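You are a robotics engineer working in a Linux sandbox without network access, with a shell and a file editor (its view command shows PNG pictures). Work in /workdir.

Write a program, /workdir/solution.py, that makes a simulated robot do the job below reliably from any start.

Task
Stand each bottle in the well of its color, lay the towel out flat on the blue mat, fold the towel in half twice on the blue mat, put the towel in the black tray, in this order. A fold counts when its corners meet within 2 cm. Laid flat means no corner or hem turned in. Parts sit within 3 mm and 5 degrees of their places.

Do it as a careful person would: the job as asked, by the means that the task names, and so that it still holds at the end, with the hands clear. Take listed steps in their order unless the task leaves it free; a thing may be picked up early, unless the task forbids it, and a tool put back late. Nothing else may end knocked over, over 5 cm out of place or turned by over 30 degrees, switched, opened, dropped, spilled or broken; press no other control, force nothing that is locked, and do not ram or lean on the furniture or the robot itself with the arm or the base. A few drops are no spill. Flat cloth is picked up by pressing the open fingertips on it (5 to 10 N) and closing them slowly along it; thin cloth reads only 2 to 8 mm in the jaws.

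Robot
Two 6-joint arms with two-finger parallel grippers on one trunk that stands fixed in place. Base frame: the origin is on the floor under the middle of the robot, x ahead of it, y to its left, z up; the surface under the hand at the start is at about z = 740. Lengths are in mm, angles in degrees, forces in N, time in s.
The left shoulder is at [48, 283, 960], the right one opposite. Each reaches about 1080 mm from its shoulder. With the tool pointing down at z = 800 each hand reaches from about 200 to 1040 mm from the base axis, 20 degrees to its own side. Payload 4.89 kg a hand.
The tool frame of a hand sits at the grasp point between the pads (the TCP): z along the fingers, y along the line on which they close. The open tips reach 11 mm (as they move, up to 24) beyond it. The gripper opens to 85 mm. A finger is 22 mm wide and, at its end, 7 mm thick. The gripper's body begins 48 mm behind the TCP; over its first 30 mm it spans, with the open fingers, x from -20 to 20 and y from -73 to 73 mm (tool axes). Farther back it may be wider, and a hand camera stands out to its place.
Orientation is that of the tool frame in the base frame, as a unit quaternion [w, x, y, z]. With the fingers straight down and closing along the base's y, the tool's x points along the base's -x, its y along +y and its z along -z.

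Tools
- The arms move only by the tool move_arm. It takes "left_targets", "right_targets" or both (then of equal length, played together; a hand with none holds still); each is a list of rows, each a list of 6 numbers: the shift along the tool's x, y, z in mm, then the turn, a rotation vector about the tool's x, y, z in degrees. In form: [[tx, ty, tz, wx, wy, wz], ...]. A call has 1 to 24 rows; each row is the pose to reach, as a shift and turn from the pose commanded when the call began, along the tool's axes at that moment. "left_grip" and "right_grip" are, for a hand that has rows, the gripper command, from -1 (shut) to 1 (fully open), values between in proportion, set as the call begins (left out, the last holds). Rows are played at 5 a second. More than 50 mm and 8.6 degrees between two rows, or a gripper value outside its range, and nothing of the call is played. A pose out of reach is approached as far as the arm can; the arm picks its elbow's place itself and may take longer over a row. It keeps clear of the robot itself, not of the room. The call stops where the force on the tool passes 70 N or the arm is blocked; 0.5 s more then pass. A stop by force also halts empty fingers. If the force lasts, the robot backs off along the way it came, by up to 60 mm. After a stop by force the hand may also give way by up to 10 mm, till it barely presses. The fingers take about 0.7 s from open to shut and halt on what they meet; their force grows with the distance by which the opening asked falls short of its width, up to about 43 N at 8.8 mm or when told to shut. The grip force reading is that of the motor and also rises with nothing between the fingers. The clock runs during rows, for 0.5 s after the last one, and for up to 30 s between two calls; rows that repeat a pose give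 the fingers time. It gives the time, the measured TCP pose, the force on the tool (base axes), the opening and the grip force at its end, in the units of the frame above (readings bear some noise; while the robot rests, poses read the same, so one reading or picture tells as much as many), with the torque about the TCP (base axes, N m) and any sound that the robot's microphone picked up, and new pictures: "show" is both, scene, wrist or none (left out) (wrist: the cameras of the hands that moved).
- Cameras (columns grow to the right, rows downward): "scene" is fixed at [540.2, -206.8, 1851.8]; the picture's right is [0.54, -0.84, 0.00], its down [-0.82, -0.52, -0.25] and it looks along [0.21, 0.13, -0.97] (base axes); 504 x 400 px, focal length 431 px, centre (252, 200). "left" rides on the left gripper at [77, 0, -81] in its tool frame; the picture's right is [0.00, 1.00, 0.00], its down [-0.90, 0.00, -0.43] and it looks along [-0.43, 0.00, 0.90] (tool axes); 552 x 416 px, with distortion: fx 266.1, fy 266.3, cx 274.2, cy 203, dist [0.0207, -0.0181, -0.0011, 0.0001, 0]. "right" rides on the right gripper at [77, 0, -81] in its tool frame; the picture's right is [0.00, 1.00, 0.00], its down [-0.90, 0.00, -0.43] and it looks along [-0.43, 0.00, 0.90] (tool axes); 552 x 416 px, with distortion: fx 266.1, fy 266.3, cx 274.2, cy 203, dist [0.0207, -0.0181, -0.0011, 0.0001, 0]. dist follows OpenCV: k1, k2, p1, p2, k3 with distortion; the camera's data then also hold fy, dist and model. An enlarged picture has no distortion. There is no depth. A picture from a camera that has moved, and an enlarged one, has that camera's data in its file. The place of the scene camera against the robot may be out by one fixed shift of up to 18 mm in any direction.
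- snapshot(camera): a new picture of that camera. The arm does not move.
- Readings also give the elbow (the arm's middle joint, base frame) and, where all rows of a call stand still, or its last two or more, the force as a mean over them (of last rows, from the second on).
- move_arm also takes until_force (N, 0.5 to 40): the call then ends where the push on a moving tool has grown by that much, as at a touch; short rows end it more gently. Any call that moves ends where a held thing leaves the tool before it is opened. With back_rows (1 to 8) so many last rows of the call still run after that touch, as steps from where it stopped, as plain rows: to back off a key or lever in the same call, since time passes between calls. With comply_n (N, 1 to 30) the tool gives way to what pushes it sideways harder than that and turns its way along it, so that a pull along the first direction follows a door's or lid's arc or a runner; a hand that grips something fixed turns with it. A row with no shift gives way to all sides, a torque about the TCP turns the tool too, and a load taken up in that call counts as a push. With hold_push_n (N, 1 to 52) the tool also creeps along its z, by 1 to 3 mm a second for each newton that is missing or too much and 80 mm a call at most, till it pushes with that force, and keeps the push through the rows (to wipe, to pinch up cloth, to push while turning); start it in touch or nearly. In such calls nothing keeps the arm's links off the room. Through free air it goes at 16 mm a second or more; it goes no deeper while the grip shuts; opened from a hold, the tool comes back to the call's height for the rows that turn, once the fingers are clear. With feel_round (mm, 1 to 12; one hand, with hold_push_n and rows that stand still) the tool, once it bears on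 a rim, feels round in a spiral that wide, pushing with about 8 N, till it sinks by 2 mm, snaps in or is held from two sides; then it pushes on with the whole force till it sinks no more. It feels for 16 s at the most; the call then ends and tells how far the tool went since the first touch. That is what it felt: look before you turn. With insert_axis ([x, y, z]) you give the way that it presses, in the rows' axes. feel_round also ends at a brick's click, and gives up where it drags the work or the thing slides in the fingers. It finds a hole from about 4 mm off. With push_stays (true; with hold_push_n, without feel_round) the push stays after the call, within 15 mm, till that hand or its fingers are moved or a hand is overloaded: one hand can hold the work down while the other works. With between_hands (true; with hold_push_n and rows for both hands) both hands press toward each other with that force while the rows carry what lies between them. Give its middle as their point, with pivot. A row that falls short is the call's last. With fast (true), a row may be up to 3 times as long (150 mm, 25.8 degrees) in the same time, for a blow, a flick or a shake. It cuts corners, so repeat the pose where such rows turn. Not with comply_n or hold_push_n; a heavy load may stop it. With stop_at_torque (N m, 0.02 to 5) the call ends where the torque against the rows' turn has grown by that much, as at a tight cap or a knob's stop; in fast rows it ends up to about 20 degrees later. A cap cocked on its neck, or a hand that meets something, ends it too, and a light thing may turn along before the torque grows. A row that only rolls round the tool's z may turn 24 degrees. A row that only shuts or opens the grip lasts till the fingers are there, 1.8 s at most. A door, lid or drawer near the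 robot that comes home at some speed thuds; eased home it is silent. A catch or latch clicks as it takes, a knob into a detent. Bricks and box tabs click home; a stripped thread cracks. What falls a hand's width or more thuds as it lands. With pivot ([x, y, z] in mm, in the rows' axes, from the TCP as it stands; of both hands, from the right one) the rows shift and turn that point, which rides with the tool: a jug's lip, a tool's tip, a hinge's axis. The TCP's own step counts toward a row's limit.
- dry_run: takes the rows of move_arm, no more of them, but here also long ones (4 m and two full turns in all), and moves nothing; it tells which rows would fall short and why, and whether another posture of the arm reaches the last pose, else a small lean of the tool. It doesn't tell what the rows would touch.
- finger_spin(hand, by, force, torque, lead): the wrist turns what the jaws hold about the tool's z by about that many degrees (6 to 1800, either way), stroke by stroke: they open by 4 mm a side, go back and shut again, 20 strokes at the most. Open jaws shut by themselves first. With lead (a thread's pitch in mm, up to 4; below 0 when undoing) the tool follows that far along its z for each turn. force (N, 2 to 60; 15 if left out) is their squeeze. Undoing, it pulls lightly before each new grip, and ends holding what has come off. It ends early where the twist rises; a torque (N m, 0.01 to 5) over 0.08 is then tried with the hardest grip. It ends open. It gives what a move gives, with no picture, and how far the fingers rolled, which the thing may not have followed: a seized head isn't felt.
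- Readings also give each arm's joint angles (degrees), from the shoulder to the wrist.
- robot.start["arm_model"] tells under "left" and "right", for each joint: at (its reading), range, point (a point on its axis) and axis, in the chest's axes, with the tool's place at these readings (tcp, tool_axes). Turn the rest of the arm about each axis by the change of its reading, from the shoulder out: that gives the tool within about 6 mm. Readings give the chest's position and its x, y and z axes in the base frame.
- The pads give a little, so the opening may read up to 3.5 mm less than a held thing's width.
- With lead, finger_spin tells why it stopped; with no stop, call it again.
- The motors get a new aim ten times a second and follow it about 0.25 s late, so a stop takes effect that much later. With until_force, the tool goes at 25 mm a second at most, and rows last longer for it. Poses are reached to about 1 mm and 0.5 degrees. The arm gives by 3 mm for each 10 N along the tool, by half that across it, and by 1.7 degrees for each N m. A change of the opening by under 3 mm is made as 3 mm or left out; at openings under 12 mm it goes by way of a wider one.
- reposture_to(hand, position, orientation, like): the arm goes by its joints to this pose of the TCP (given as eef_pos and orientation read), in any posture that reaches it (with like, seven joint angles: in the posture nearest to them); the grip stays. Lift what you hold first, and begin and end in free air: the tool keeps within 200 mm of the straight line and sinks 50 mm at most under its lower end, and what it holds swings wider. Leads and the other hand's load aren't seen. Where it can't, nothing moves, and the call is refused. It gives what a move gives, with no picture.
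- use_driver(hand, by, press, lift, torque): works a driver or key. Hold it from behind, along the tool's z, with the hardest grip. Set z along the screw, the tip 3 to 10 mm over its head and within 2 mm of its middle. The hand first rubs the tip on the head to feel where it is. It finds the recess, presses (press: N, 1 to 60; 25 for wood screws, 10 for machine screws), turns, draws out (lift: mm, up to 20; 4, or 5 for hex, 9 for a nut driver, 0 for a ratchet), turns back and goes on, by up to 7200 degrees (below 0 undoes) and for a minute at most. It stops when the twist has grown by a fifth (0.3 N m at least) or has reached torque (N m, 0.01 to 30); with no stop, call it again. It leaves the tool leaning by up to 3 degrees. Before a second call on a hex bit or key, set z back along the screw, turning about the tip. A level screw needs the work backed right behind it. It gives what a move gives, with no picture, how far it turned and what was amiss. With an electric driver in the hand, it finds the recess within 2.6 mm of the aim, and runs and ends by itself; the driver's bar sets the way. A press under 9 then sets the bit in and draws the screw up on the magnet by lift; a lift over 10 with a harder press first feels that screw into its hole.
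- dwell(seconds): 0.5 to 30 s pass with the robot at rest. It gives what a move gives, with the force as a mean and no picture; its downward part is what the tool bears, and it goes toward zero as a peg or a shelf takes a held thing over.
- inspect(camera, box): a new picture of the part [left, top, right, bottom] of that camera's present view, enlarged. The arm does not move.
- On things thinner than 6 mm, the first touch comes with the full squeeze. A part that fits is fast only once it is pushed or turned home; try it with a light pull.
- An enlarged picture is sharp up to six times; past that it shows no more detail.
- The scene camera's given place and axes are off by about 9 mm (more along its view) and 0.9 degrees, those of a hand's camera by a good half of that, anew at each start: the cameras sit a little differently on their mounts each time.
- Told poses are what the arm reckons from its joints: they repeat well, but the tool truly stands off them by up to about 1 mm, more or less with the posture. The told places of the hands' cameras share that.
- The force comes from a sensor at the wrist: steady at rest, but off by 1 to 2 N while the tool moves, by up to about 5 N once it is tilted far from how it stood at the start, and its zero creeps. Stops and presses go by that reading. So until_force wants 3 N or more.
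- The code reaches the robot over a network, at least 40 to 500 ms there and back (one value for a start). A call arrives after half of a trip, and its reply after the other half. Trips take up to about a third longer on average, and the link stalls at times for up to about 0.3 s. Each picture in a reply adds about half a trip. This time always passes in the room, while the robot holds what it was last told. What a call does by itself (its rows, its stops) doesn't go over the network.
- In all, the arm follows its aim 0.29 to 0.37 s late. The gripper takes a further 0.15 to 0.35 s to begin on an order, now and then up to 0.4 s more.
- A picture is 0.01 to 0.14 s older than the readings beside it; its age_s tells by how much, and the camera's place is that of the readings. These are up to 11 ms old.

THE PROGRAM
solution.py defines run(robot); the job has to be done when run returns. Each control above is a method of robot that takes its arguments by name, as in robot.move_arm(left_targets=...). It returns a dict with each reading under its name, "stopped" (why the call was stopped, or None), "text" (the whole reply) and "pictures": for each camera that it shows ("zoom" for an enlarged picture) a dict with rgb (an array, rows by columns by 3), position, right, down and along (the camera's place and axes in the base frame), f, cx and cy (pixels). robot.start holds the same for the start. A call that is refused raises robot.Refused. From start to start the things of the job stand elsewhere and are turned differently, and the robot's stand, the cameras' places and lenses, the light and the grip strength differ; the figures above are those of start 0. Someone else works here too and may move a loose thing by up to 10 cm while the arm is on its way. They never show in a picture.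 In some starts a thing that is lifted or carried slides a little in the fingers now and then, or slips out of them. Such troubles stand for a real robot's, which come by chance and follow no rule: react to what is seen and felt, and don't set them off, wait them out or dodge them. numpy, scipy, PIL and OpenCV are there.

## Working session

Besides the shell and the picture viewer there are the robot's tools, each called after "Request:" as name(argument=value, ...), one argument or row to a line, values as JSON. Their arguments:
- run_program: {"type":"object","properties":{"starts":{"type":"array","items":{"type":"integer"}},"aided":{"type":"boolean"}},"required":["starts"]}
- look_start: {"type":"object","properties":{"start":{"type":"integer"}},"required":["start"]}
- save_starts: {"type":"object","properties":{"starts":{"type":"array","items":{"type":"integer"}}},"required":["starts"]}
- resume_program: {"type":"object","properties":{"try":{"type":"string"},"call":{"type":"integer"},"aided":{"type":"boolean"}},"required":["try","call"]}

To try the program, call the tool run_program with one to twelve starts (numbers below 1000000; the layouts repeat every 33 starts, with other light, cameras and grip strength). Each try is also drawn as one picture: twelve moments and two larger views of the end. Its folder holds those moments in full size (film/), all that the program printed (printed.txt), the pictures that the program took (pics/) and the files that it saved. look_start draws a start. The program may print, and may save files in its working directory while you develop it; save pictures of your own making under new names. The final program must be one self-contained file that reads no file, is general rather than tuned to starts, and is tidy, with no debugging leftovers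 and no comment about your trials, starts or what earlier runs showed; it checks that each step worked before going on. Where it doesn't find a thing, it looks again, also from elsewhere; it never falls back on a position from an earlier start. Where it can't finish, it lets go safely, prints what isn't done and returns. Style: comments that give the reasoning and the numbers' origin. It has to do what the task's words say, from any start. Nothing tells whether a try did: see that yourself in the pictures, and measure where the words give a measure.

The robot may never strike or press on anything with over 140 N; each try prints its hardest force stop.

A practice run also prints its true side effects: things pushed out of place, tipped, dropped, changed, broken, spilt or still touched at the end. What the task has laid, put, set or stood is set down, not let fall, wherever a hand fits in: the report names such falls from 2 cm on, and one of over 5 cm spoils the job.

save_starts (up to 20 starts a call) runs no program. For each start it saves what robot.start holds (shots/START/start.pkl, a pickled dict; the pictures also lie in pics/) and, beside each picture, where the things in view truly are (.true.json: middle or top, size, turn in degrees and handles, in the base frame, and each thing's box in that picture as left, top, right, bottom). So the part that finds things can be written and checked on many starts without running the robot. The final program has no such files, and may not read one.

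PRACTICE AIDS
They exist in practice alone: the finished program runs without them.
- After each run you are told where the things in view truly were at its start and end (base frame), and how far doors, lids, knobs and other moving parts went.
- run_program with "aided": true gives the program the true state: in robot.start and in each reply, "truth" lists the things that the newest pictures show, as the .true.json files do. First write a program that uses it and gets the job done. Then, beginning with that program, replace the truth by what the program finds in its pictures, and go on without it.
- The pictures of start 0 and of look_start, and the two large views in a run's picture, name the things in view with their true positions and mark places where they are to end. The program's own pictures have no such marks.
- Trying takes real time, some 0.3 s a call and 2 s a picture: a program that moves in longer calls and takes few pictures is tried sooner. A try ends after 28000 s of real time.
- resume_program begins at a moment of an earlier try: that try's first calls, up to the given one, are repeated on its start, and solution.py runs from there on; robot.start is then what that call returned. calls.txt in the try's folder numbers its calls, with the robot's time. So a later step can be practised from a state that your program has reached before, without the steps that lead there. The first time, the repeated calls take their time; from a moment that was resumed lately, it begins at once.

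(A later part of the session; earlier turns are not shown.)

```bash
cd /workdir/dev; cat parts/60_cloth.py parts/85_tray.py; cat r3.py
```

```text
# ---------------------------------------------------------------- handling cloth

class Spoiled(Exception):
    """The towel is not as the next move needs it: it has to be put down and looked at anew."""


def tip_pose(xy, z, yaw, tilt, width):
    """The hand with the middle of its fingertips over `xy` and their lowest edges at height z.
    It leans about the line on which the fingers close, so that both touch."""
    axes = tool_axes(yaw, tilt)
    return Pose(at_height(xy, z + FINGER_HALF * abs(axes[2, 0])) - tip_reach(width) * axes[:, 2], axes)


# Cloth buckles readily along its threads but badly on the bias. So a corner is pinched square to a
# hem: FLAP is left between that hem and the outer finger, END between the other and their middle.
PINCH, FLAP, END = 48.0, 9.0, 14.0
DEEP = FLAP + PINCH / 2
NEAR, ASIDE = -162.0, 12.0      # place of the flat towel's near hem from the mat's middle: away from the caddy


def edge_pose(xy, z, inward, tilt, width):
    """The same with the tips leaned `inward` and their lowest edges on `xy`."""
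    return tip_pose(xy + inward * FINGER_HALF * np.cos(np.radians(tilt)), z, heading(inward), tilt, width)


class Cloth:
    """Looking at the towel, and what the hands can do to it."""

    PUSH = 8.0     # the task advises 5 to 10 N for pinching up cloth

    def __init__(self, bench):
        self.bench, self.body = bench, bench.body
        self.holding = set()

    @property
    def mat(self):
        return self.bench.poses["mat"][:2]

    # ---- looking

    def allowed(self, xy):
        bench = self.bench
        on_table = (xy[..., 0] > bench.near_edge + 4) & (xy[..., 0] < self.mat[0] + MAT_SIZE[0] / 2 + 25)
        return (on_table | bench.inside("tray", TRAY_SIZE, xy, 40)) & ~bench.inside("caddy", CADDY_SIZE, xy, 15)

    def outline(self, view, about=None, margin=60.0, z=MAT_Z + 2 * LAYER):
        """The towel in a view: near the points `about`, or anywhere on the table."""
        if about is None:
            about = self.mat + [[-200, -600], [220, 650]]
        about = np.reshape(about, (-1, 2))
        return Outline(view, about.min(0) - margin, about.max(0) + margin, self.allowed, z)

    def look(self):
        """The whole towel, from the scene camera, or from a hand where that does not show it all."""
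        self.bench.park([hand for hand in HANDS if hand not in self.holding], rest=1)
        whole = self.body.view("scene")
        rough = self.outline(whole)
        about = rough.points if rough else self.mat + [[-200, -250], [200, 550]]
        frame = grid(*np.stack([about.min(0) - 40, about.max(0) + 40], 1))
        best = self.outline(self.body.close_up(whole, at_height(frame, MAT_Z)), about)
        if not self.holding and not (best and best.open_share() > 0.9 and best.centre[1] < self.mat[1] + 250):
            best = self.look_closer(best)
        if not best:
            raise Spoiled("the towel was not found")
        noted(best)  #DEV
        return best

    def look_closer(self, best):
        for spot in ([best.centre] if best else []) + [self.mat + [0, y] for y in (0, 380, -380)]:
            hand = "left" if spot[1] > self.mat[1] - 100 else "right"
            self.bench.park([other for other in HANDS if other != hand])
            outline = self.outline(self.bench.look_from({hand: (spot[0] + 10, spot[1], 1060, 0)})[hand])
            if outline and (outline.open_share() > 0.9 or not best or outline.area > best.area):
                best = outline
            if best and best.open_share() > 0.8:
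                break
        return best

    def corner_seen(self, hand, corner, within):
        """A corner as the hand's camera shows it now, or None."""
        outline = self.outline(self.body.view(hand), corner.point + 30 * corner.inward, 100)
        near = [c for c in outline.corners if dist(c.point, corner.point) < within and c.inward @ corner.inward > 0.7]
        seen = min(near, key=lambda c: dist(c.point, corner.point) - 20 * c.score, default=None)
        log("near look", hand, corner.point, corner.score, "->", seen and (seen.point, round(seen.angle), round(seen.score, 2)))  #DEV
        return seen

    def confirm(self, hand, points):
        """Makes sure, just before the fingers go to it, that the outline still runs through these points."""
        outline = self.outline(self.body.view(hand), points, 100)
        gaps = [np.linalg.norm(outline.points - point, axis=1).min() if outline else np.inf for point in points]
        log("confirm", np.array(gaps))  #DEV
        if max(gaps) > 18:
            raise Spoiled("the towel has been moved")

    def overhangs(self, outline):
        return np.sum(outline.points[:, 0] < self.bench.near_edge + 12) > 150

    # ---- planning

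    def fits(self, hand, pose, width):
        """Gap round the hand at this pose; negative if it cannot come down there."""
        arm = self.body.arms[hand]
        if not (arm.reaches(pose) and arm.reaches(pose.backed(70))):
            return -1.0
        return self.bench.clearance(pose.point + hand_points(width) @ pose.axes.T)

    def best_touch(self, hand, options, width):
        """The best pose for pressing the fingertips on the cloth, and its option; None if there is
        none. An option is a spot, a yaw, a cost, and the turn that the roll joint must have left."""
        best, best_cost = None, np.inf
        for option, tilt in itertools.product(options, (0, 12, -12, 24, -24, 36, -36)):
            xy, yaw, cost, turn = option[:4]
            pose = tip_pose(xy, float(self.bench.surface_z(xy)) + LAYER, yaw, tilt, width)
            room = self.fits(hand, pose, width) if cost + abs(tilt) < best_cost else -1.0
            if room > 5:
                roll = self.body.arms[hand].posture(pose)[3]
                total = cost + abs(tilt) + 4 * max(0, 20 - room) + 4 * max(0, abs(roll - turn) - 130) + abs(roll) / 20
                if total < best_cost:
                    best, best_cost = (pose, option), total
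        return best

    def touch_pose(self, hand, xy, width):
        """A pose for pressing on this spot at any yaw, or None."""
        best = self.best_touch(hand, [(xy, yaw, 0, 0) for yaw in range(-150, 180, 30)], width)
        return best and best[0]

    # ---- doing

    def approach(self, poses, width, look=True, above=70):
        """Brings the fingers above these poses, from where the cameras show what they will meet."""
        if self.bench.travel({hand: pose.backed(above) for hand, pose in poses.items()}, height=920.0,
                             widths=dict.fromkeys(poses, width), rest=1, show="wrist" if look else None):
            raise Spoiled("the hand did not get to the towel")

    def press(self, hands, push):
        """Lets the fingertips creep down till they all press with about this force."""
        for _ in range(5):
            self.body.stay(hands, rows=4, hold_push_n=push)
            if all(-self.body.force(hand) @ self.body.pose(hand).axes[:, 2] > 0.7 * push for hand in hands):
                return
        raise Spoiled("the fingers found nothing to press on")

    def touch(self, poses, push):
        """Comes down along the fingers, which leaves the cloth where it is, and presses."""
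        if self.body.move({hand: [pose.backed(by) for by in (55, 15, 2)] for hand, pose in poses.items()}, step=20, rest=1):
            raise Spoiled("the hand was stopped on its way down")
        self.press(list(poses), push)

    def pinch(self, poses, width):
        """Closes the pressing fingers bit by bit: they go no deeper while they shut, yet their
        tips move out by up to 6 mm, and the push has to follow."""
        self.touch(poses, self.PUSH)
        self.holding |= set(poses)
        for opening in np.linspace(width, 0, int(np.ceil(width / 14)) + 1)[1:]:
            self.body.stay(list(poses), hold_push_n=self.PUSH, widths=dict.fromkeys(poses, opening))
        self.check_hold("the fingers closed on nothing")

    def check_hold(self, otherwise, least=0.7):
        """A pinch of cloth reads 1.2 mm or more; empty fingers read none."""
        if min(self.body.width(hand) for hand in self.holding) < least:
            raise Spoiled(otherwise)

    def carry(self, paths, **options):
        """Moves with the towel in hand, and makes sure that it is still there."""
        stopped = self.body.move(paths, **options)
        if stopped and "until_force" not in options:
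            raise Spoiled(stopped)
        self.check_hold("the towel slipped from the fingers")
        return stopped

    def span(self):
        return dist(*(self.body.pose(hand).tip for hand in HANDS))

    def pull_taut(self, apart):
        """Draws the hands toward these poses till the towel pulls. Returns their distance, less the
        8 mm that they run on while the stop takes effect."""
        taut = self.carry(apart, step=4, until_force=3.5)
        log("span", self.span() - 8, taut)  #DEV
        if not taut:
            raise Spoiled("the towel never came taut")
        return self.span() - 8

    def let_go(self, hands, width=45.0):
        self.body.stay(hands, rows=2, widths=dict.fromkeys(hands, width))
        self.withdraw(hands)

    def release(self, hands, outward, width, then=()):
        """Lets go of an edge that has been laid down. The hands move `outward` as they open, so
        that the inner fingers stay put and don't rub the top layer. They may `then` go on through
        stations (way outward, height) to tip over what they held."""
        held = {hand: self.body.pose(hand) for hand in hands}
        self.body.move({hand: pose.shifted(at_height((width / 2 - 8) * outward, 3.0)) for hand, pose in held.items()},
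                       step=6, rest=2, widths=dict.fromkeys(hands, width))
        peek(self.body, "opened")  #DEV
        if then:
            self.body.move({hand: [self.body.arms[hand].nearest(pose.shifted(at_height(-way * outward, MAT_Z + z - pose.tip[2]))) for way, z in then]
                            for hand, pose in held.items()}, step=8)
        self.withdraw(hands)

    def withdraw(self, hands, **options):
        self.holding -= set(hands)
        self.body.move({hand: [self.body.pose(hand).backed(by) for by in (30, 70)] for hand in hands}, step=20, **options)

    def wipe(self, strokes, push, step=4.0):
        """Presses the fingertips on the cloth and drags its top layer along: hand -> (pose, shift)."""
        self.touch({hand: pose for hand, (pose, _) in strokes.items()}, push)
        self.body.move({hand: self.body.pose(hand).shifted(at_height(shift, 0.0)) for hand, (_, shift) in strokes.items()},
                       step=step, rest=1, hold_push_n=push)
        self.body.move({hand: self.body.pose(hand).shifted(15 * UP) for hand in strokes}, step=10)

    def shifted_tips(self, shift):
        """The holding hands with their fingertips shifted alike."""
        poses = {hand: self.body.pose(hand) for hand in HANDS if hand in self.holding}
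        return {hand: self.body.arms[hand].leaning(pose.tip + shift, self.body.arms[hand].coordinates(pose)[6])
                for hand, pose in poses.items()}

    def put_down(self, on_mat=False):
        """Lets down whatever the hands may still hold, and frees them. The opening does not
        prove a hand empty, so none opens before it is down."""
        hands = [hand for hand in HANDS if hand in self.holding]
        if not hands:
            return
        tips = np.array([self.body.pose(hand).tip for hand in hands])
        middle, below = tips.mean(0), at_height(tips, MAT_Z + 20)
        if on_mat or middle[2] > MAT_Z + 150 or self.bench.clearance(below) < 45 or below[:, 0].min() < self.bench.near_edge + 30:
            self.bench.park([hand for hand in HANDS if hand not in hands])
            high = max(middle[2], 1000.0 if len(hands) == 2 else 1150.0)    # from one hand it hangs longer
            way = [at_height(middle, high), at_height(self.mat + [40, 100], high), at_height(self.mat + [-90, 100], MAT_Z + 20)]
        else:
            way = [at_height(middle, min(middle[2], MAT_Z + 20))]
        for point in way:       # one call each, as a call ends where the towel leaves a hand
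            for _ in range(2):
                now = np.mean([self.body.pose(hand).tip for hand in hands], axis=0)
                if dist(now, point) > 8:
                    self.body.move(self.shifted_tips(point - now), step=30)
        self.let_go(hands)
# ---------------------------------------------------------------- step 4: into the tray

class Packer:
    """The folded towel is taken by the side where the two halves of the first fold lie on each
    other, hung up, and drawn into the tray, which pulls all its layers taut again."""

    DEPTH = 40.0        # with less, the outer finger rides over the lowest layers
    SLOPE = 8.0         # lets the outer finger bear on the mat while the inner one rests on four layers
    LEAN = 10.0         # forward, as reach wants it at the tray
    PUSH = 6.0

    def __init__(self, cloth):
        self.cloth, self.bench, self.body = cloth, cloth.bench, cloth.body

    def scoop(self, outline, side):
        """The hand follows its closing fingers so that the inner one stays put: if it moved, it
        would drag the top layer along. Returns the direction into the towel."""
        pose, _ = outline.box()
        inward, width = polar(pose[2] - 90 * side), self.DEPTH + 8
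        edge = outline.side_at(pose[:2], -inward, 20)
        axes = rotation(-side * self.SLOPE * at_height(polar(pose[2]), 0.0)) @ tool_axes(pose[2], self.LEAN)
        height = (width / 2 + 7) * abs(axes[2, 1]) + FINGER_HALF * abs(axes[2, 0])
        grip = Pose(at_height(edge + (self.DEPTH - width / 2) * inward, MAT_Z + height + 1) - tip_reach(width) * axes[:, 2], axes)
        self.cloth.approach({"right": grip}, width)
        self.cloth.confirm("right", [edge + way * 45 * left_of(inward) for way in (-1, 1)])
        self.cloth.touch({"right": grip}, self.PUSH)
        self.cloth.holding.add("right")
        start = self.body.pose("right")
        for opening in np.linspace(width, 0, int(np.ceil(width / 12)) + 1)[1:]:
            aim = start.shifted(at_height(inward * (width - max(opening, 5)) / 2, 0.0)).raised_to(self.body.pose("right").point[2])
            self.body.move({"right": aim}, rest=1, widths={"right": opening}, hold_push_n=self.PUSH)
        peek(self.body, "scooped")  #DEV
        self.cloth.check_hold("the fingers closed on nothing")

    def over_tray(self, along, z):
        """The right hand over the tray's long middle line, leaned forward as far as reach wants it."""
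        arm, tray = self.body.arms["right"], self.bench.poses["tray"]
        turn = wrap(tray[2], 180)
        tip = at_height(tray[:2] + along * polar(turn + 90), z)
        for tilt in np.arange(self.LEAN, 45, 2):
            pose = Pose.with_tip(tip, tool_axes(turn, tilt))
            if arm.reaches(pose):
                break
        log("tilt", along, tilt)  #DEV
        return arm.nearest(pose)

    def run(self, outline, side):
        """About 175 mm hang down, and the tray's floor is 225 mm long."""
        self.scoop(outline, side)
        here = self.body.pose("right")
        lift = [here.shifted(np.array([0, -side * y, z])) for y, z in ((0, 25), (50, 120), (120, 205))]
        self.cloth.carry({"right": lift + [self.over_tray(150, TRAY_RIM_Z + 200)]}, step=22, rest=3, show="wrist")
        self.bench.check_tray(self.body.view("right"))
        peek(self.body, "over the tray")  #DEV
        self.cloth.carry({"right": [self.over_tray(along, TRAY_FLOOR_Z + z) for along, z in (
            (145, 195), (110, 160), (35, 80), (-35, 32), (-76, 18))]}, step=14, rest=1)
        peek(self.body, "in the tray")  #DEV
        self.cloth.release(["right"], polar(wrap(self.bench.poses["tray"][2], 180) - 90), 26.0)

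    def is_done(self):
        tray = self.bench.poses["tray"]
        view = self.bench.look_from({"right": (tray[0] - 20, tray[1], 960, 0)})["right"]
        outline = self.cloth.outline(view, tray[:2], 220, z=TRAY_FLOOR_Z + 8)
        noted(outline)  #DEV
        return bool(outline) and fills(outline, TOWEL_SIZE / 2, (25, 35), (20, 18)) and self.bench.inside("tray", TRAY_SIZE, outline.points, 6).all()
def face(tip, pitch, turn=0.0, toe=0.0, lean=0.0):
    axes = rotation([0, -lean, 0]) @ rotation(turn * UP) @ rotation([0, 90 - pitch, 0]) @ rotation(toe * UP) @ tool_axes(-90, 90, 0)
    return Pose.with_tip(np.array(tip, float), axes)

def over(bench, along, z, pitch):
    arm, tray = bench.body.arms["right"], bench.poses["tray"]
    turn = wrap(tray[2], 180) + 90
    tip = at_height(tray[:2] + along * polar(turn), z)
    for lean in np.arange(0, 60, 2):
        pose = face(tip, pitch, turn, 0, lean)
        if arm.reaches(pose): break
    log("lean", along, lean)
    return arm.nearest(pose)

def shallow(cloth, edge, inward, D, side, slope=10.0, push=5.0):
    body = cloth.body; W = D + 8
    axes = tool_axes(heading(inward) - 90 * side, slope, heading(inward)); s = abs(axes[2, 1])
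    grip = Pose(at_height(edge + (D - W / 2) * inward, MAT_Z + (W / 2 + 7) * s + 1) - tip_reach(W) * axes[:, 2], axes)
    cloth.approach({"right": grip}, W, look=False)
    cloth.touch({"right": grip}, push); cloth.holding.add("right")
    start = body.pose("right")
    for opening in np.linspace(W, 0, int(np.ceil(W / 12)) + 1)[1:]:
        aim = start.shifted(at_height(inward * (W - max(opening, 4)) / 2, 0.0)).raised_to(body.pose("right").point[2])
        body.move({"right": aim}, rest=1, widths={"right": opening}, hold_push_n=push)
    snap(body, "right", "scooped")

def scene(cloth):
    cloth.bench.park(rest=1)
    whole = cloth.body.view("scene")
    outline = cloth.outline(cloth.body.close_up(whole, at_height(grid([520, 860], [-220, 220]), MAT_Z)), P(700, 0), 300); noted(outline)
    return outline

def run(robot):
    body, bench = resume(robot, "066_start12", 183)
    cloth = Cloth(bench); packer = Packer(cloth)
    k = claim(4); side = 1
    D, inset, jut, R = [(16, 25, 42, 183), (16, 25, 42, 183)][k]
    log("variant", D, inset, jut, R)
    E = bench.near_edge
    try:
        outline = cloth.look()
        pose, _ = outline.box(); inward = polar(pose[2])
        closed = outline.side_at(pose[:2] - 40 * inward, side * left_of(inward), 20)
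        edge = outline.side_at(closed - side * inset * left_of(inward), -inward, 12)
        shallow(cloth, edge, inward, D, side)
        here = body.pose("right").shifted(5 * UP)
        dx = E - jut + inset - here.tip[0]
        # arc whose chord has that dx
        a = np.linspace(0, 90, 10); mid = np.degrees(np.arccos(dx / (R * np.sqrt(2)))); log("chord heading", mid, "dx", dx)
        steps = polar(-side * (mid + 45 - (a[1:] + a[:-1]) / 2)) * 2 * R * np.sin(np.radians(5))
        path = [here] + [Pose.with_tip(here.tip + at_height(p, 0.0), rotation(side * t * UP) @ here.axes) for p, t in zip(np.cumsum(steps, 0), a[1:])]
        cloth.carry({"right": path[:6]}, step=12); snap(body, "right", "halfway")
        cloth.carry({"right": path[6:]}, step=12, rest=1)
        snap(body, "right", "dragged")
        cloth.release(["right"], -side * LEFTWARD, 30.0)
        outline = scene(cloth)
        _, fr, fl, _ = (c.point for c in outline.four_corners())
        axis = -left_of(unit(fl - fr)); m = (fl + fr) / 2
        y = m[1] - axis[1] / axis[0] * (m[0] - E); turn = heading(axis); depth = 198 - (m[0] - E + 5) / axis[0]
        log("turn", turn, "y", y, "depth", depth)
        at = lambda x, z, p: face((E + x, y + x * axis[1], TABLE_Z + z), p, turn, 0)
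        bench.travel({"right": at(-50, 90, 45)}, height=900.0, widths={"right": OPEN})
        body.move({"right": [at(-45, 0, 68), at(7, 0, 68)]}, step=15, rest=1, show="wrist"); body.view("right")
        body.move({"right": at(-1, 5, 68)}, widths={"right": 45.0})
        body.move({"right": at(-5, 5, 68)}, rest=3, widths={"right": 0.0}); cloth.holding.add("right")
        snap(body, "right", "gripped")
        cloth.carry({"right": [at(3, 45, 55), at(55, 120, 30), at(135, 195, 10)]}, step=18, rest=3)
        snap(body, "right"); peek(body, "hanging")
        cloth.carry({"right": [over(bench, 270, 935, 10)]}, step=22, rest=3)
        snap(body, "right", "beside the tray")
        cloth.carry({"right": [over(bench, u, TABLE_Z + z, t) for u, z, t in ((262, 150, 15), (190, 95, 30), (120, 75, 35))]}, step=14)
        snap(body, "right", "at the rim")
        cloth.carry({"right": [over(bench, u, TABLE_Z + z, t) for u, z, t in ((30, 65, 35), (-35, 38, 33), (depth - 99, 20, 30))]}, step=12, rest=1)
        snap(body, "right", "in the tray")
        cloth.release(["right"], polar(wrap(bench.poses["tray"][2], 180) - 90), 30.0)
        log("tray", packer.is_done())
    except Spoiled as e: log("SPOILED", e)
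    log("calls", _CALLS[0])
```

```bash
cd /workdir/dev; cat parts/80_fold.py parts/75_hem.py parts/70_spread.py parts/90_run.py
```

```text
# ---------------------------------------------------------------- step 3: the two folds

AHEAD, LEFTWARD = np.eye(2)


def fills(outline, size, under, over):
    """Whether the outline is a full rectangle of about this size."""
    excess = outline.extents() - size
    log("fills", excess.min(0), np.median(excess, 0), excess.max(0), outline.box()[1] - size, round(outline.area / np.prod(size), 3))  #DEV
    return bool((excess > -np.array(under)).all() and (excess < over).all() and outline.area > 0.88 * np.prod(size))


class FirstFold:
    """Pinched up at both ends of its short middle line and lifted, the towel hangs in two equal
    halves, and is laid down like a sheet. Its corners are never touched. It is laid so that its
    near end juts out over the table's edge, where the fingers can take both layers by their faces."""

    JUT = 18.0          # twice as much droops and doubles up in the fingers
    NEAR_INSET, FAR_INSET = 7.0, 22.0     # of the leaning fingers' lowest edges, their near ones

    def __init__(self, cloth):
        self.cloth, self.bench, self.body = cloth, cloth.bench, cloth.body

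    def is_done(self, outline):
        on_table = TOWEL_SIZE[0] - self.JUT - 4
        return self.cloth.overhangs(outline) and fills(outline, np.array([on_table, TOWEL_SIZE[1] / 2]), (12, 16), (10, 12))

    def grips(self, near, far, far_hand, tilt):
        along = unit(far - near)
        spots = {far_hand: far - self.FAR_INSET * along, OTHER_HAND[far_hand]: near + self.NEAR_INSET * along}
        return {hand: edge_pose(spots[hand], MAT_Z + LAYER, along, tilt, PINCH) for hand in HANDS}

    def plan(self, near, far):
        """Which hand takes the far hem, and how far it has to lean. The other one leans as much,
        or the wrists would come too near each other."""
        for tilt, far_hand in itertools.product(range(12, 42, 2), HANDS):
            if all(self.cloth.fits(hand, pose, PINCH) > 5 for hand, pose in self.grips(near, far, far_hand, tilt).items()):
                return far_hand, tilt
        raise Spoiled("the far hem is out of reach")

    def hem_middle(self, hand, middle, outward):
        """The middle of a long hem as this hand's camera shows it."""
        inner = middle - 35 * outward
        outline = self.cloth.outline(self.body.view(hand), inner, 260)
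        sides = outline and [outline.side_at(inner, way * left_of(outward), 15) for way in (-1, 1)]
        hem = outline and [outline.side_at(inner + way * 70 * left_of(outward), outward, 25) for way in (-1, 1)]
        log("hem middle", hand, middle, sides, hem)  #DEV
        if outline and all(point is not None for point in sides + hem):
            seen = np.mean(sides, 0) + outward * ((np.mean(hem, 0) - inner) @ outward)
            if dist(seen, middle) < 12:
                return seen
        raise Spoiled("the towel has been moved")

    def course(self, turn, stations):
        """The hands' ways when they turn the line between them back by `turn` and carry the near
        one through the stations (point, swing about that line). A hand that would fall short
        swings as much less or more as it takes."""
        poses = {hand: self.body.pose(hand) for hand in HANDS}
        near = min((pose.tip for pose in poses.values()), key=lambda tip: tip[0])
        square, paths = rotation(-turn * UP), {hand: [] for hand in HANDS}
        for (hand, pose), (point, wanted) in itertools.product(poses.items(), stations):
            tip = point + at_height(square @ (pose.tip - near), 0.0)
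            options = [Pose.with_tip(tip, rotation([wanted + more, 0, 0]) @ square @ pose.axes) for more in sorted(around(50, 2), key=abs)]
            step = next((option for option in options if self.body.arms[hand].reaches(option)), None)
            if step is None:
                raise Spoiled("the fold is out of reach")
            paths[hand].append(step)
        log("swing", {h: [round(float(np.degrees(np.arcsin(p.axes[1, 2])))) for p in path] for h, path in paths.items()})  #DEV
        return paths

    def place(self):
        """The y of the halved towel's middle: where both hands reach alike, yet on the mat, and so far
        from the bottles that the right hand's camera passes them in the second fold."""
        return float(np.clip(max(0.0, self.bench.poses["caddy"][1] + 320), *(self.cloth.mat[1] + np.array([-112, 112]))))

    SWING, OPEN, PUSH_OVER, HIGH = 12, 30.0, ((-12, 20), (-36, 22)), 13

    def run(self, outline):
        near_right, far_right, far_left, near_left = (corner.point for corner in outline.four_corners())
        near, far = (near_right + near_left) / 2, (far_right + far_left) / 2
        far_hand, tilt = self.plan(near, far)
        self.cloth.approach(self.grips(near, far, far_hand, tilt), PINCH, above=140)
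        along = unit(far - near)
        near, far = self.hem_middle(OTHER_HAND[far_hand], near, -along), self.hem_middle(far_hand, far, along)
        self.cloth.pinch(self.grips(near, far, far_hand, tilt), PINCH)
        peek(self.body, "pinched")  #DEV

        # 176 mm hang down, and a draw of 235 mm toward the near hand's side pulls the lower half taut.
        side, along = SIDE[far_hand], unit(far - near)
        tip = self.body.pose(OTHER_HAND[far_hand]).tip
        x = self.bench.near_edge - self.JUT + (tip[:2] - near) @ along
        y = self.place() - side * (TOWEL_SIZE[1] / 4 - 18)
        stations = [(at_height(tip[:2] - 30 * AHEAD, MAT_Z + 110), 0)] + [
            (np.array([x, y + side * back, MAT_Z + z]), side * swing) for back, z, swing in (
                (235, 215, 0), (222, 170, 0), (110, 75, self.SWING), (45, 28, self.SWING), (0, self.HIGH, self.SWING))]
        paths = self.course(heading(along), stations)
        self.cloth.carry({hand: path[:2] for hand, path in paths.items()}, step=22, rest=4)
        peek(self.body, "hanging")  #DEV
        self.cloth.carry({hand: path[2:] for hand, path in paths.items()}, step=16, rest=1)
        peek(self.body, "down")  #DEV
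        self.cloth.release(HANDS, -side * LEFTWARD, self.OPEN, self.PUSH_OVER)
        self.crease_side = -side


class SecondFold:
    """Both hands take the end that juts out, and carry it over to the far end."""

    PITCH = 72.0        # of the fingers from the vertical when they take the end
    TOE_IN = 16.0       # keeps the wrists apart
    INSET = 18.0        # of the fingers' middles from the sides
    HIGH, SHORT, WIDE = 14.0, 9.0, 60.0

    def __init__(self, cloth):
        self.cloth, self.bench, self.body = cloth, cloth.bench, cloth.body

    @staticmethod
    def is_done(outline):
        return fills(outline, TOWEL_SIZE / 2, (14, 18), (16, 14))

    def pose(self, hand, tip, pitch):
        """With the camera on the outside. A hand that would fall short leans forward."""
        for more in range(0, 30, 2):
            axes = rotation([0, 90 - pitch - more, 0]) @ rotation(-SIDE[hand] * self.TOE_IN * UP) @ tool_axes(-90 * SIDE[hand], 90, 0)
            pose = Pose.with_tip(np.array(tip, float), axes)
            if self.body.arms[hand].reaches(pose):
                break
        if more: log("lean", hand, pitch + more)  #DEV
        return pose

    def run(self, outline):
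        edge, middle = self.bench.near_edge, outline.centre[1]
        ys = {hand: outline.side_at(np.array([edge + 25, middle]), SIDE[hand] * LEFTWARD)[1] - SIDE[hand] * self.INSET for hand in HANDS}
        far = {hand: outline.side_at(np.array([edge + 150, (2 * ys[hand] + middle) / 3]), AHEAD, 20)[0] for hand in HANDS}
        log("ys", ys, "far", far)  #DEV

        def at_edge(*stations):
            return {hand: [self.pose(hand, (edge + x, ys[hand], TABLE_Z + z), pitch) for x, z, pitch in stations] for hand in HANDS}

        # The fingers reach 14 mm farther shut than open; they are to end 5 mm short of the table.
        self.bench.travel({hand: path[0] for hand, path in at_edge((-35, 90, 45)).items()}, height=900.0,
                          widths=dict.fromkeys(HANDS, OPEN), rest=1, show="wrist")
        for hand in HANDS:
            self.cloth.confirm(hand, [[far[hand], ys[hand]], [edge + 25, ys[hand] + SIDE[hand] * self.INSET]])
        if self.body.move(at_edge((-27, -4, self.PITCH), (7, -4, self.PITCH)), step=15, rest=1):
            raise Spoiled("the hands did not get to the towel's end")
        self.body.move(at_edge((-1, 3, self.PITCH)), widths=dict.fromkeys(HANDS, 45.0))
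        self.cloth.holding |= set(HANDS)
        self.body.move(at_edge((-5, 3, self.PITCH)), rest=3, widths=dict.fromkeys(HANDS, 0.0))
        peek(self.body, "gripped")  #DEV
        self.cloth.check_hold("the fingers did not get both layers", 1.5)

        def over(*stations):
            """Through stations given in arm's lengths from the middle line; the bend there takes up some cloth."""
            paths = {}
            for hand in HANDS:
                line = far[hand] - TOWEL_SIZE[0] / 2
                length = line - (edge - 5) - self.SHORT
                paths[hand] = [self.pose(hand, (line + share * length, ys[hand], MAT_Z + z), pitch) for share, z, pitch in stations]
            return paths

        self.cloth.carry(over((-0.88, 42, 50), (-0.5, 82, 25), (0, 98, 0), (0.5, 75, -10)), step=14)
        self.cloth.carry(over((0.85, 35, -10), (1, self.HIGH, -10)), step=10, rest=2)
        peek(self.body, "down")  #DEV
        self.cloth.release(HANDS, AHEAD, self.WIDE)
# ---------------------------------------------------------------- laying it flat, and the first fold

class Hem:
    """The towel held by the two ends of its near long hem. The fingers close square to the hem,
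    so that what they gather is a straight pleat which spreads out again when they open."""

    YAW = -90.0                     # the right hand's camera then stays off the bottles

    def __init__(self, cloth):
        self.cloth, self.bench, self.body = cloth, cloth.bench, cloth.body

    # ---- judging

    @staticmethod
    def sides(corners):
        """Lengths of the right, far, left and near side, less what they are on a flat towel."""
        return np.array([dist(corners[k].point, corners[(k + 1) % 4].point) - TOWEL_SIZE[k % 2] for k in range(4)])

    def is_open(self, outline):
        """All four corners show, and it lies on the mat: the rest can be wiped out."""
        corners = outline.four_corners()
        return (min(corner.score for corner in corners) > 0.5 and outline.area > 0.85 * TOWEL_SIZE.prod()
                and (np.abs(self.sides(corners)) < 40).all() and abs(outline.box()[0][2]) < 12
                and self.bench.inside("mat", MAT_SIZE, outline.points).all())

    def is_flat(self, outline):
        """A corner or hem that is turned in takes away a sharp, striped corner or at least 15 mm
        of the towel's length or breadth. A smooth one measures 98 % of its area."""
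        corners = outline.four_corners()
        return (self.is_open(outline) and min(corner.score for corner in corners) > 0.7
                and self.sides(corners).min() > -10 and (outline.extents() - TOWEL_SIZE).min() > -14
                and outline.area > 0.96 * TOWEL_SIZE.prod())

    def overhangs(self, outline):
        return np.sum(outline.points[:, 0] < self.bench.near_edge + 12) > 150

    # ---- moves

    def draw_onto_mat(self, outline):
        """Presses the shut fingertips on the two far corners and slides them to their places. The
        fingers hold the cloth better than the mat does, and the rest of the towel trails behind."""
        _, far_right, far_left, _ = outline.four_corners()
        half = dist(far_left.point, far_right.point) / 2
        poses, shifts = {}, {}
        for hand, corner in (("left", far_left), ("right", far_right)):
            goal = self.cloth.mat + [NEAR + TOWEL_SIZE[0], ASIDE + SIDE[hand] * (half + 2)]
            shifts[hand] = goal - corner.point
            best = self.cloth.best_touch(hand, [(goal - [16, SIDE[hand] * 24], yaw, 0, 0) for yaw in around(30, 30)], 0.0)
            if not best:
                raise Spoiled("the far hem is out of reach")
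            poses[hand] = best[0].shifted(at_height(-shifts[hand], 0.0))
        log("wipe", shifts)  #DEV
        self.cloth.approach(poses, 0.0)
        for hand, corner in (("left", far_left), ("right", far_right)):
            if not self.cloth.outline(self.body.view(hand), poses[hand].tip[:2], 100).covers(poses[hand].tip[:2]):
                raise Spoiled("the towel has been moved")
        self.cloth.wipe({hand: (poses[hand], shifts[hand]) for hand in HANDS}, self.cloth.PUSH, step=7)

    def way(self, span, *stations):
        """Both hands, `span` apart, through stations (x from the near hem's place, height)."""
        def pose(hand, x, z):
            xy = self.cloth.mat + [NEAR + x, ASIDE + SIDE[hand] * span / 2]
            return self.body.arms[hand].leaning(at_height(xy, MAT_Z + z), self.YAW, toward=0.0)

        return {hand: [pose(hand, x, z) for x, z in stations] for hand in HANDS}

    def lift(self, span, *stations):
        rise, way = self.cloth.shifted_tips(40 * UP), self.way(span, *stations)
        self.cloth.carry({hand: [rise[hand], *way[hand]] for hand in HANDS}, step=25, rest=4)

    def fold(self, outline):
        """Pinched up at both ends of its long middle line and lifted, the towel hangs in two equal
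        halves, 124 mm below the fingers. It is then laid down with its hems toward the robot."""
        near_right, far_right, far_left, near_left = outline.four_corners()
        ends = {"left": [near_left, far_left], "right": [near_right, far_right]}
        self.cloth.approach(self.middle_grips(ends), PINCH)
        seen = {hand: [self.cloth.corner_seen(hand, corner, 15) for corner in ends[hand]] for hand in HANDS}
        if not all(corner and corner.score > 0.4 for corners in seen.values() for corner in corners):
            raise Spoiled("the towel has been moved")
        self.cloth.pinch(self.middle_grips(seen), PINCH)
        peek(self.body, "pinched")  #DEV
        span = self.cloth.span() - 1
        self.lift(span, (110, 165), (-10, 165))
        peek(self.body, "hanging")  #DEV
        self.cloth.carry(self.way(span, (-12, 128), (60, 55), (100, 24), (124, 12)), step=16, rest=1)
        peek(self.body, "down")  #DEV
        self.cloth.release({hand: path[0] for hand, path in self.way(span, (154, 14)).items()})

    def middle_grips(self, ends):
        poses = {}
        for hand, (near, far) in ends.items():
            along = unit(far.point - near.point)
            spot = (near.point + far.point) / 2 - SIDE[hand] * END * left_of(along)
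            poses[hand] = tip_pose(spot, MAT_Z + LAYER, heading(along) + self.YAW, 0, PINCH)
        return poses
# ---------------------------------------------------------------- step 2: opening the towel out

class Spreader:
    """Gravity sorts the towel out. Hung from one corner, its lowest point is the opposite one;
    stretched between those two and laid down, it shows the other two; and hung from the ends of
    a long hem, it can be laid open. How far the hands get apart tells which corners they hold."""

    INSET = 33.0        # of the pinch on a tip of the heap
    HANG_Z = 1045.0     # the towel then hangs just clear of the table

    def __init__(self, cloth):
        self.cloth, self.bench, self.body = cloth, cloth.bench, cloth.body
        self.yaws = {}      # at which each hand's corner points to the other hand
        self.used = {}      # how much of the long hem each hand's pinch takes up
        self.failed = []    # tips that could not be got hold of since the towel last moved

    # ---- corners

    def grip(self, hand, corner):
        """Square to a hem if it is a clean corner, else across the tip, or askew where room or reach
        want it. Returns the pose, and the option with the length of hem that it uses; or None."""
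        ways = [(self.INSET * corner.inward, heading(corner.inward) + skew, 40 + abs(skew), corner.inward, 40.0)
                for skew in around(45, 15)]
        if corner.score > 0.5:
            ways += [(END * corner.hem + DEEP * corner.short_hem, heading(corner.hem), 0, corner.hem, END),
                     (END * corner.short_hem + DEEP * corner.hem, heading(corner.short_hem), 10, corner.hem, FLAP + PINCH)]
        options = [(corner.point + offset, yaw + flip, cost, wrap(-90 * SIDE[hand] - heading(body)), used)
                   for offset, yaw, cost, body, used in ways for flip in (0, 180)]
        return self.cloth.best_touch(hand, sorted(options, key=lambda option: option[2]), PINCH)

    def long_hem(self, outline):
        """Two of the towel's own corners whose long hems run toward each other, or None."""
        best, best_score = None, 0.5
        for left, right in itertools.permutations(outline.corners, 2):
            line = right.point - left.point
            if (line[1] < 0 and 290 < np.linalg.norm(line) < 410 and left.across @ right.across > 0
                    and min(unit(line) @ left.hem, -unit(line) @ right.hem) > 0.75):
                score = min(left.score, right.score) * np.interp(np.linalg.norm(line), [290, 385], [0.6, 1.0])
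                if score > best_score and self.grip("left", left) and self.grip("right", right):
                    best, best_score = {"left": left, "right": right}, score
        return best

    def take(self, corners):
        """Pinches a corner with each of these hands, after a near look at it."""
        self.failed += [corner.point for corner in corners.values()]
        grips = {hand: self.grip(hand, corner) for hand, corner in corners.items()}
        if not all(grips.values()):
            raise Spoiled("a corner is out of reach")
        self.cloth.approach({hand: pose for hand, (pose, _) in grips.items()}, PINCH)
        for hand, corner in corners.items():
            seen, spot = self.cloth.corner_seen(hand, corner, 25), grips[hand][1][0]
            if seen:
                grips[hand] = self.grip(hand, seen) or grips[hand]
            elif not self.cloth.outline(self.body.view(hand), spot, 100).covers(spot):
                raise Spoiled("the towel has been moved")
            _, yaw, _, turn, self.used[hand] = grips[hand][1]
            self.yaws[hand] = yaw + turn
        self.cloth.pinch({hand: pose for hand, (pose, _) in grips.items()}, PINCH)

    def holding_at(self, hand, xy, z):
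        return self.body.arms[hand].leaning(at_height(xy, z), self.yaws[hand])

    def spread_to(self, stations, span):
        """Ways for both hands, `span` apart along y, through stations (x, y from the mat's middle, z)."""
        return {hand: [self.holding_at(hand, self.cloth.mat + [x, y + SIDE[hand] * span / 2], z) for x, y, z in stations]
                for hand in HANDS}

    # ---- moves

    def open_heap(self, outline):
        """Starts from the likeliest corner that the left hand reaches."""
        def promise(corner):    # a tip that stands out from the heap is likely to lie in one layer
            tried = sum(dist(corner.point, point) < 25 for point in self.failed)
            return corner.score + dist(corner.point, outline.centre) / 300 - corner.angle / 400 - tried

        corner = next((c for c in sorted(outline.corners, key=promise, reverse=True) if self.grip("left", c)), None)
        if corner is None:
            return self.fetch(outline)
        self.bench.park(["right"])
        for left_to_try in (3, 2, 1, 0):
            self.take({"left": corner})
            corner, length = self.draw_out()
            # Only from one corner to the opposite one is the towel this long.
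            if length > 422 or not left_to_try:
                break
            self.cloth.let_go(["left"])
        self.take({"right": corner})
        self.lay_open()

    def lay_again(self, pair):
        self.take(pair)
        self.lay_open()

    def draw_out(self):
        """The left hand hangs the towel up and lays it out along y, drawing it 25 mm farther than
        it can be long, so that the end lies flat. Returns that end and its distance."""
        start = np.array([self.cloth.mat[0] - 45, max(self.cloth.mat[1] - 60, -120)])
        lift = [self.cloth.shifted_tips(by * UP)["left"] for by in (40, 200)]
        self.cloth.carry({"left": lift + [self.holding_at("left", start + [0, y], 1190) for y in (250, 0)]}, step=35, rest=3)
        self.cloth.carry({"left": [self.holding_at("left", start + [0, y], z)
                                   for y, z in ((15, 1140), (230, 880), (400, 785), (480, 762))]}, step=30)
        self.failed = []
        outline, tip = self.cloth.look(), self.body.pose("left").tip[:2]
        ends = [corner for corner in outline.corners if corner.point[1] < tip[1] - 150]
        if not ends:
            raise Spoiled("the towel did not hang out")
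        end = max(ends, key=lambda corner: dist(corner.point, tip) + 40 * corner.score)
        log("drawn", round(dist(end.point, tip)), round(end.score, 2))  #DEV
        return end, dist(end.point, tip)

    def fetch(self, outline):
        """The right hand brings a towel that lies beyond the left one's reach back to the mat."""
        self.bench.park(["left"])
        pose = self.cloth.touch_pose("right", outline.points.mean(0), PINCH)
        if not pose:
            raise GiveUp("the towel lies out of reach")
        self.cloth.approach({"right": pose}, PINCH, look=False)
        self.cloth.pinch({"right": pose}, PINCH)
        self.cloth.put_down(on_mat=True)

    def lay_open(self):
        """Changes corners till the hands hold a long hem, and lays the towel down from it."""
        for _ in range(3):
            span = self.stretch()
            log("expected", TOWEL_SIZE[1] - sum(self.used.values()))  #DEV
            if abs(span + sum(self.used.values()) - TOWEL_SIZE[1]) < 32:
                return self.lay_over_edge(span)
            self.change_corner(span)
        raise Spoiled("no long hem was got hold of")

    def lay_over_edge(self, span):
        """The free hem meets the mat first, and the hands draw toward the robot, some 70 mm farther
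        than the towel hangs, which drags it smooth. On the table the pinches would leave the held
        hem pleated or tucked under; so it is let go past the near edge, where it hangs straight."""
        edge = self.bench.near_edge - self.cloth.mat[0]
        way = self.spread_to([(edge + x, ASIDE, z) for x, z in (
            (300, self.HANG_Z), (300, 1000), (285, 965), (120, 820), (40, 775), (-25, 760))], span)
        self.cloth.carry({hand: path[:1] for hand, path in way.items()}, step=30, rest=4)
        self.cloth.carry({hand: path[1:] for hand, path in way.items()}, step=24)
        self.cloth.let_go(HANDS, 30.0)

    def stretch(self):
        """Lifts the towel and draws the hands apart till it pulls. Returns their distance."""
        middle = [(-40, 70, self.HANG_Z)]
        # Rising by different ways, the hands must not get farther apart than they are.
        lift, up = self.cloth.shifted_tips(110 * UP), self.spread_to(middle, min(self.cloth.span() - 25, 380))
        self.cloth.carry({hand: [lift[hand], *up[hand]] for hand in HANDS}, step=30, rest=2)
        return self.cloth.pull_taut(self.spread_to(middle, 520))

    def change_corner(self, span):
        """Lays the towel down toward the robot, so that its free corners trail. The long hem of
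        each runs to one of the hands: that hand holds on, and the other takes the corner.
        The corner of the upper layer is best, as the lower one would twist the towel."""
        self.cloth.carry(self.spread_to([(65, 90, 1000), (55, 90, 940), (-70, 90, 810), (-150, 90, 758)], span), step=25)
        outline, choices = self.cloth.look(), []
        for corner, (keeper, taker) in itertools.product(outline.corners, (HANDS, HANDS[::-1])):
            line = self.body.pose(keeper).tip[:2] - corner.point
            length = np.linalg.norm(line)
            if corner.score > 0.35 and 270 < length < 410 and unit(line) @ corner.hem > 0.7 and self.grip(taker, corner):
                choices.append((corner.score + outline.stripe_runs_on(corner) - abs(length - 355) / 100, taker, corner))
        log("choices", [(round(c[0], 2), c[1], c[2].point) for c in choices])  #DEV
        if not choices:
            raise Spoiled("no free corner shows")
        _, taker, corner = max(choices, key=lambda choice: choice[0])
        self.cloth.let_go([taker])
        self.take({taker: corner})
# ---------------------------------------------------------------- the whole job

TOWEL_STEPS = ("lay the towel flat", "fold it once", "fold it a second time", "put it in the tray")


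class TowelJob:
    """Looks at the towel before every move and does the next step only if the last one shows as
    done. Whatever goes wrong, it starts over by laying the towel flat."""

    ROUNDS = 60

    def __init__(self, bench):
        self.bench, self.cloth = bench, Cloth(bench)
        self.spreader, self.hem, self.folder = Spreader(self.cloth), Hem(self.cloth), Folder(self.cloth)
        self.done = 0       # steps seen to be done
        self.tried = 0      # steps carried out
        self.attempts = []  # to get it flat, since the last fold or heap

    def run(self):
        for _ in range(self.ROUNDS):
            try:
                if self.advance():
                    return
            except Spoiled as trouble:
                log("SPOILED", trouble)  #DEV
                self.cloth.put_down()
        raise GiveUp("too many tries")

    def advance(self):
        """One look and one move. True once the towel lies folded in the tray."""
        tried = self.tried
        if tried == 4 and self.folder.is_in_tray():
            self.done = 4
            return True
        outline = self.cloth.look()
        if tried == 3 and self.folder.is_quarter(outline):
            self.done, move = 3, self.folder.put_in_tray
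        elif tried == 2 and self.folder.is_half(outline):
            self.done, move = 2, self.folder.fold
        elif self.hem.is_flat(outline):
            self.done, move, self.attempts = 1, self.hem.fold, []
        else:
            self.done, move = 0, self.flatten
        log("== step", self.done, move.__qualname__, f"#{_CALLS[0]}")  #DEV
        STEP_HOOK(self)  #DEV
        self.tried = self.done
        move(outline)
        self.tried = self.done + 1
        return False

    def flatten(self, outline):
        """The mildest remedy that the towel's state allows, unless that has just failed twice."""
        if self.hem.overhangs(outline) and self.attempts[-2:] != ["draw", "draw"]:
            self.attempts.append("draw")
            self.hem.draw_onto_mat(outline)
        elif self.attempts.count("lay") < 2 and (corners := self.spreader.long_hem(outline)):
            self.attempts.append("lay")
            self.spreader.lay_again(corners)
        else:
            self.attempts = []
            self.spreader.open_heap(outline)
        log("did", self.attempts[-1:] or "heap")  #DEV


def run(robot):
    robot = Spy(robot)  #DEV
    bench = Bench(Body(robot))
    bench.survey()
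    left_over = BottleSorter(bench).run()
    dump_bench(bench)  #DEV
    log("== bottles done", left_over, f"#{_CALLS[0]}")  #DEV
    job = TowelJob(bench)
    job.run()
    log("== all done", f"#{_CALLS[0]}")  #DEV
    bench.park()
```

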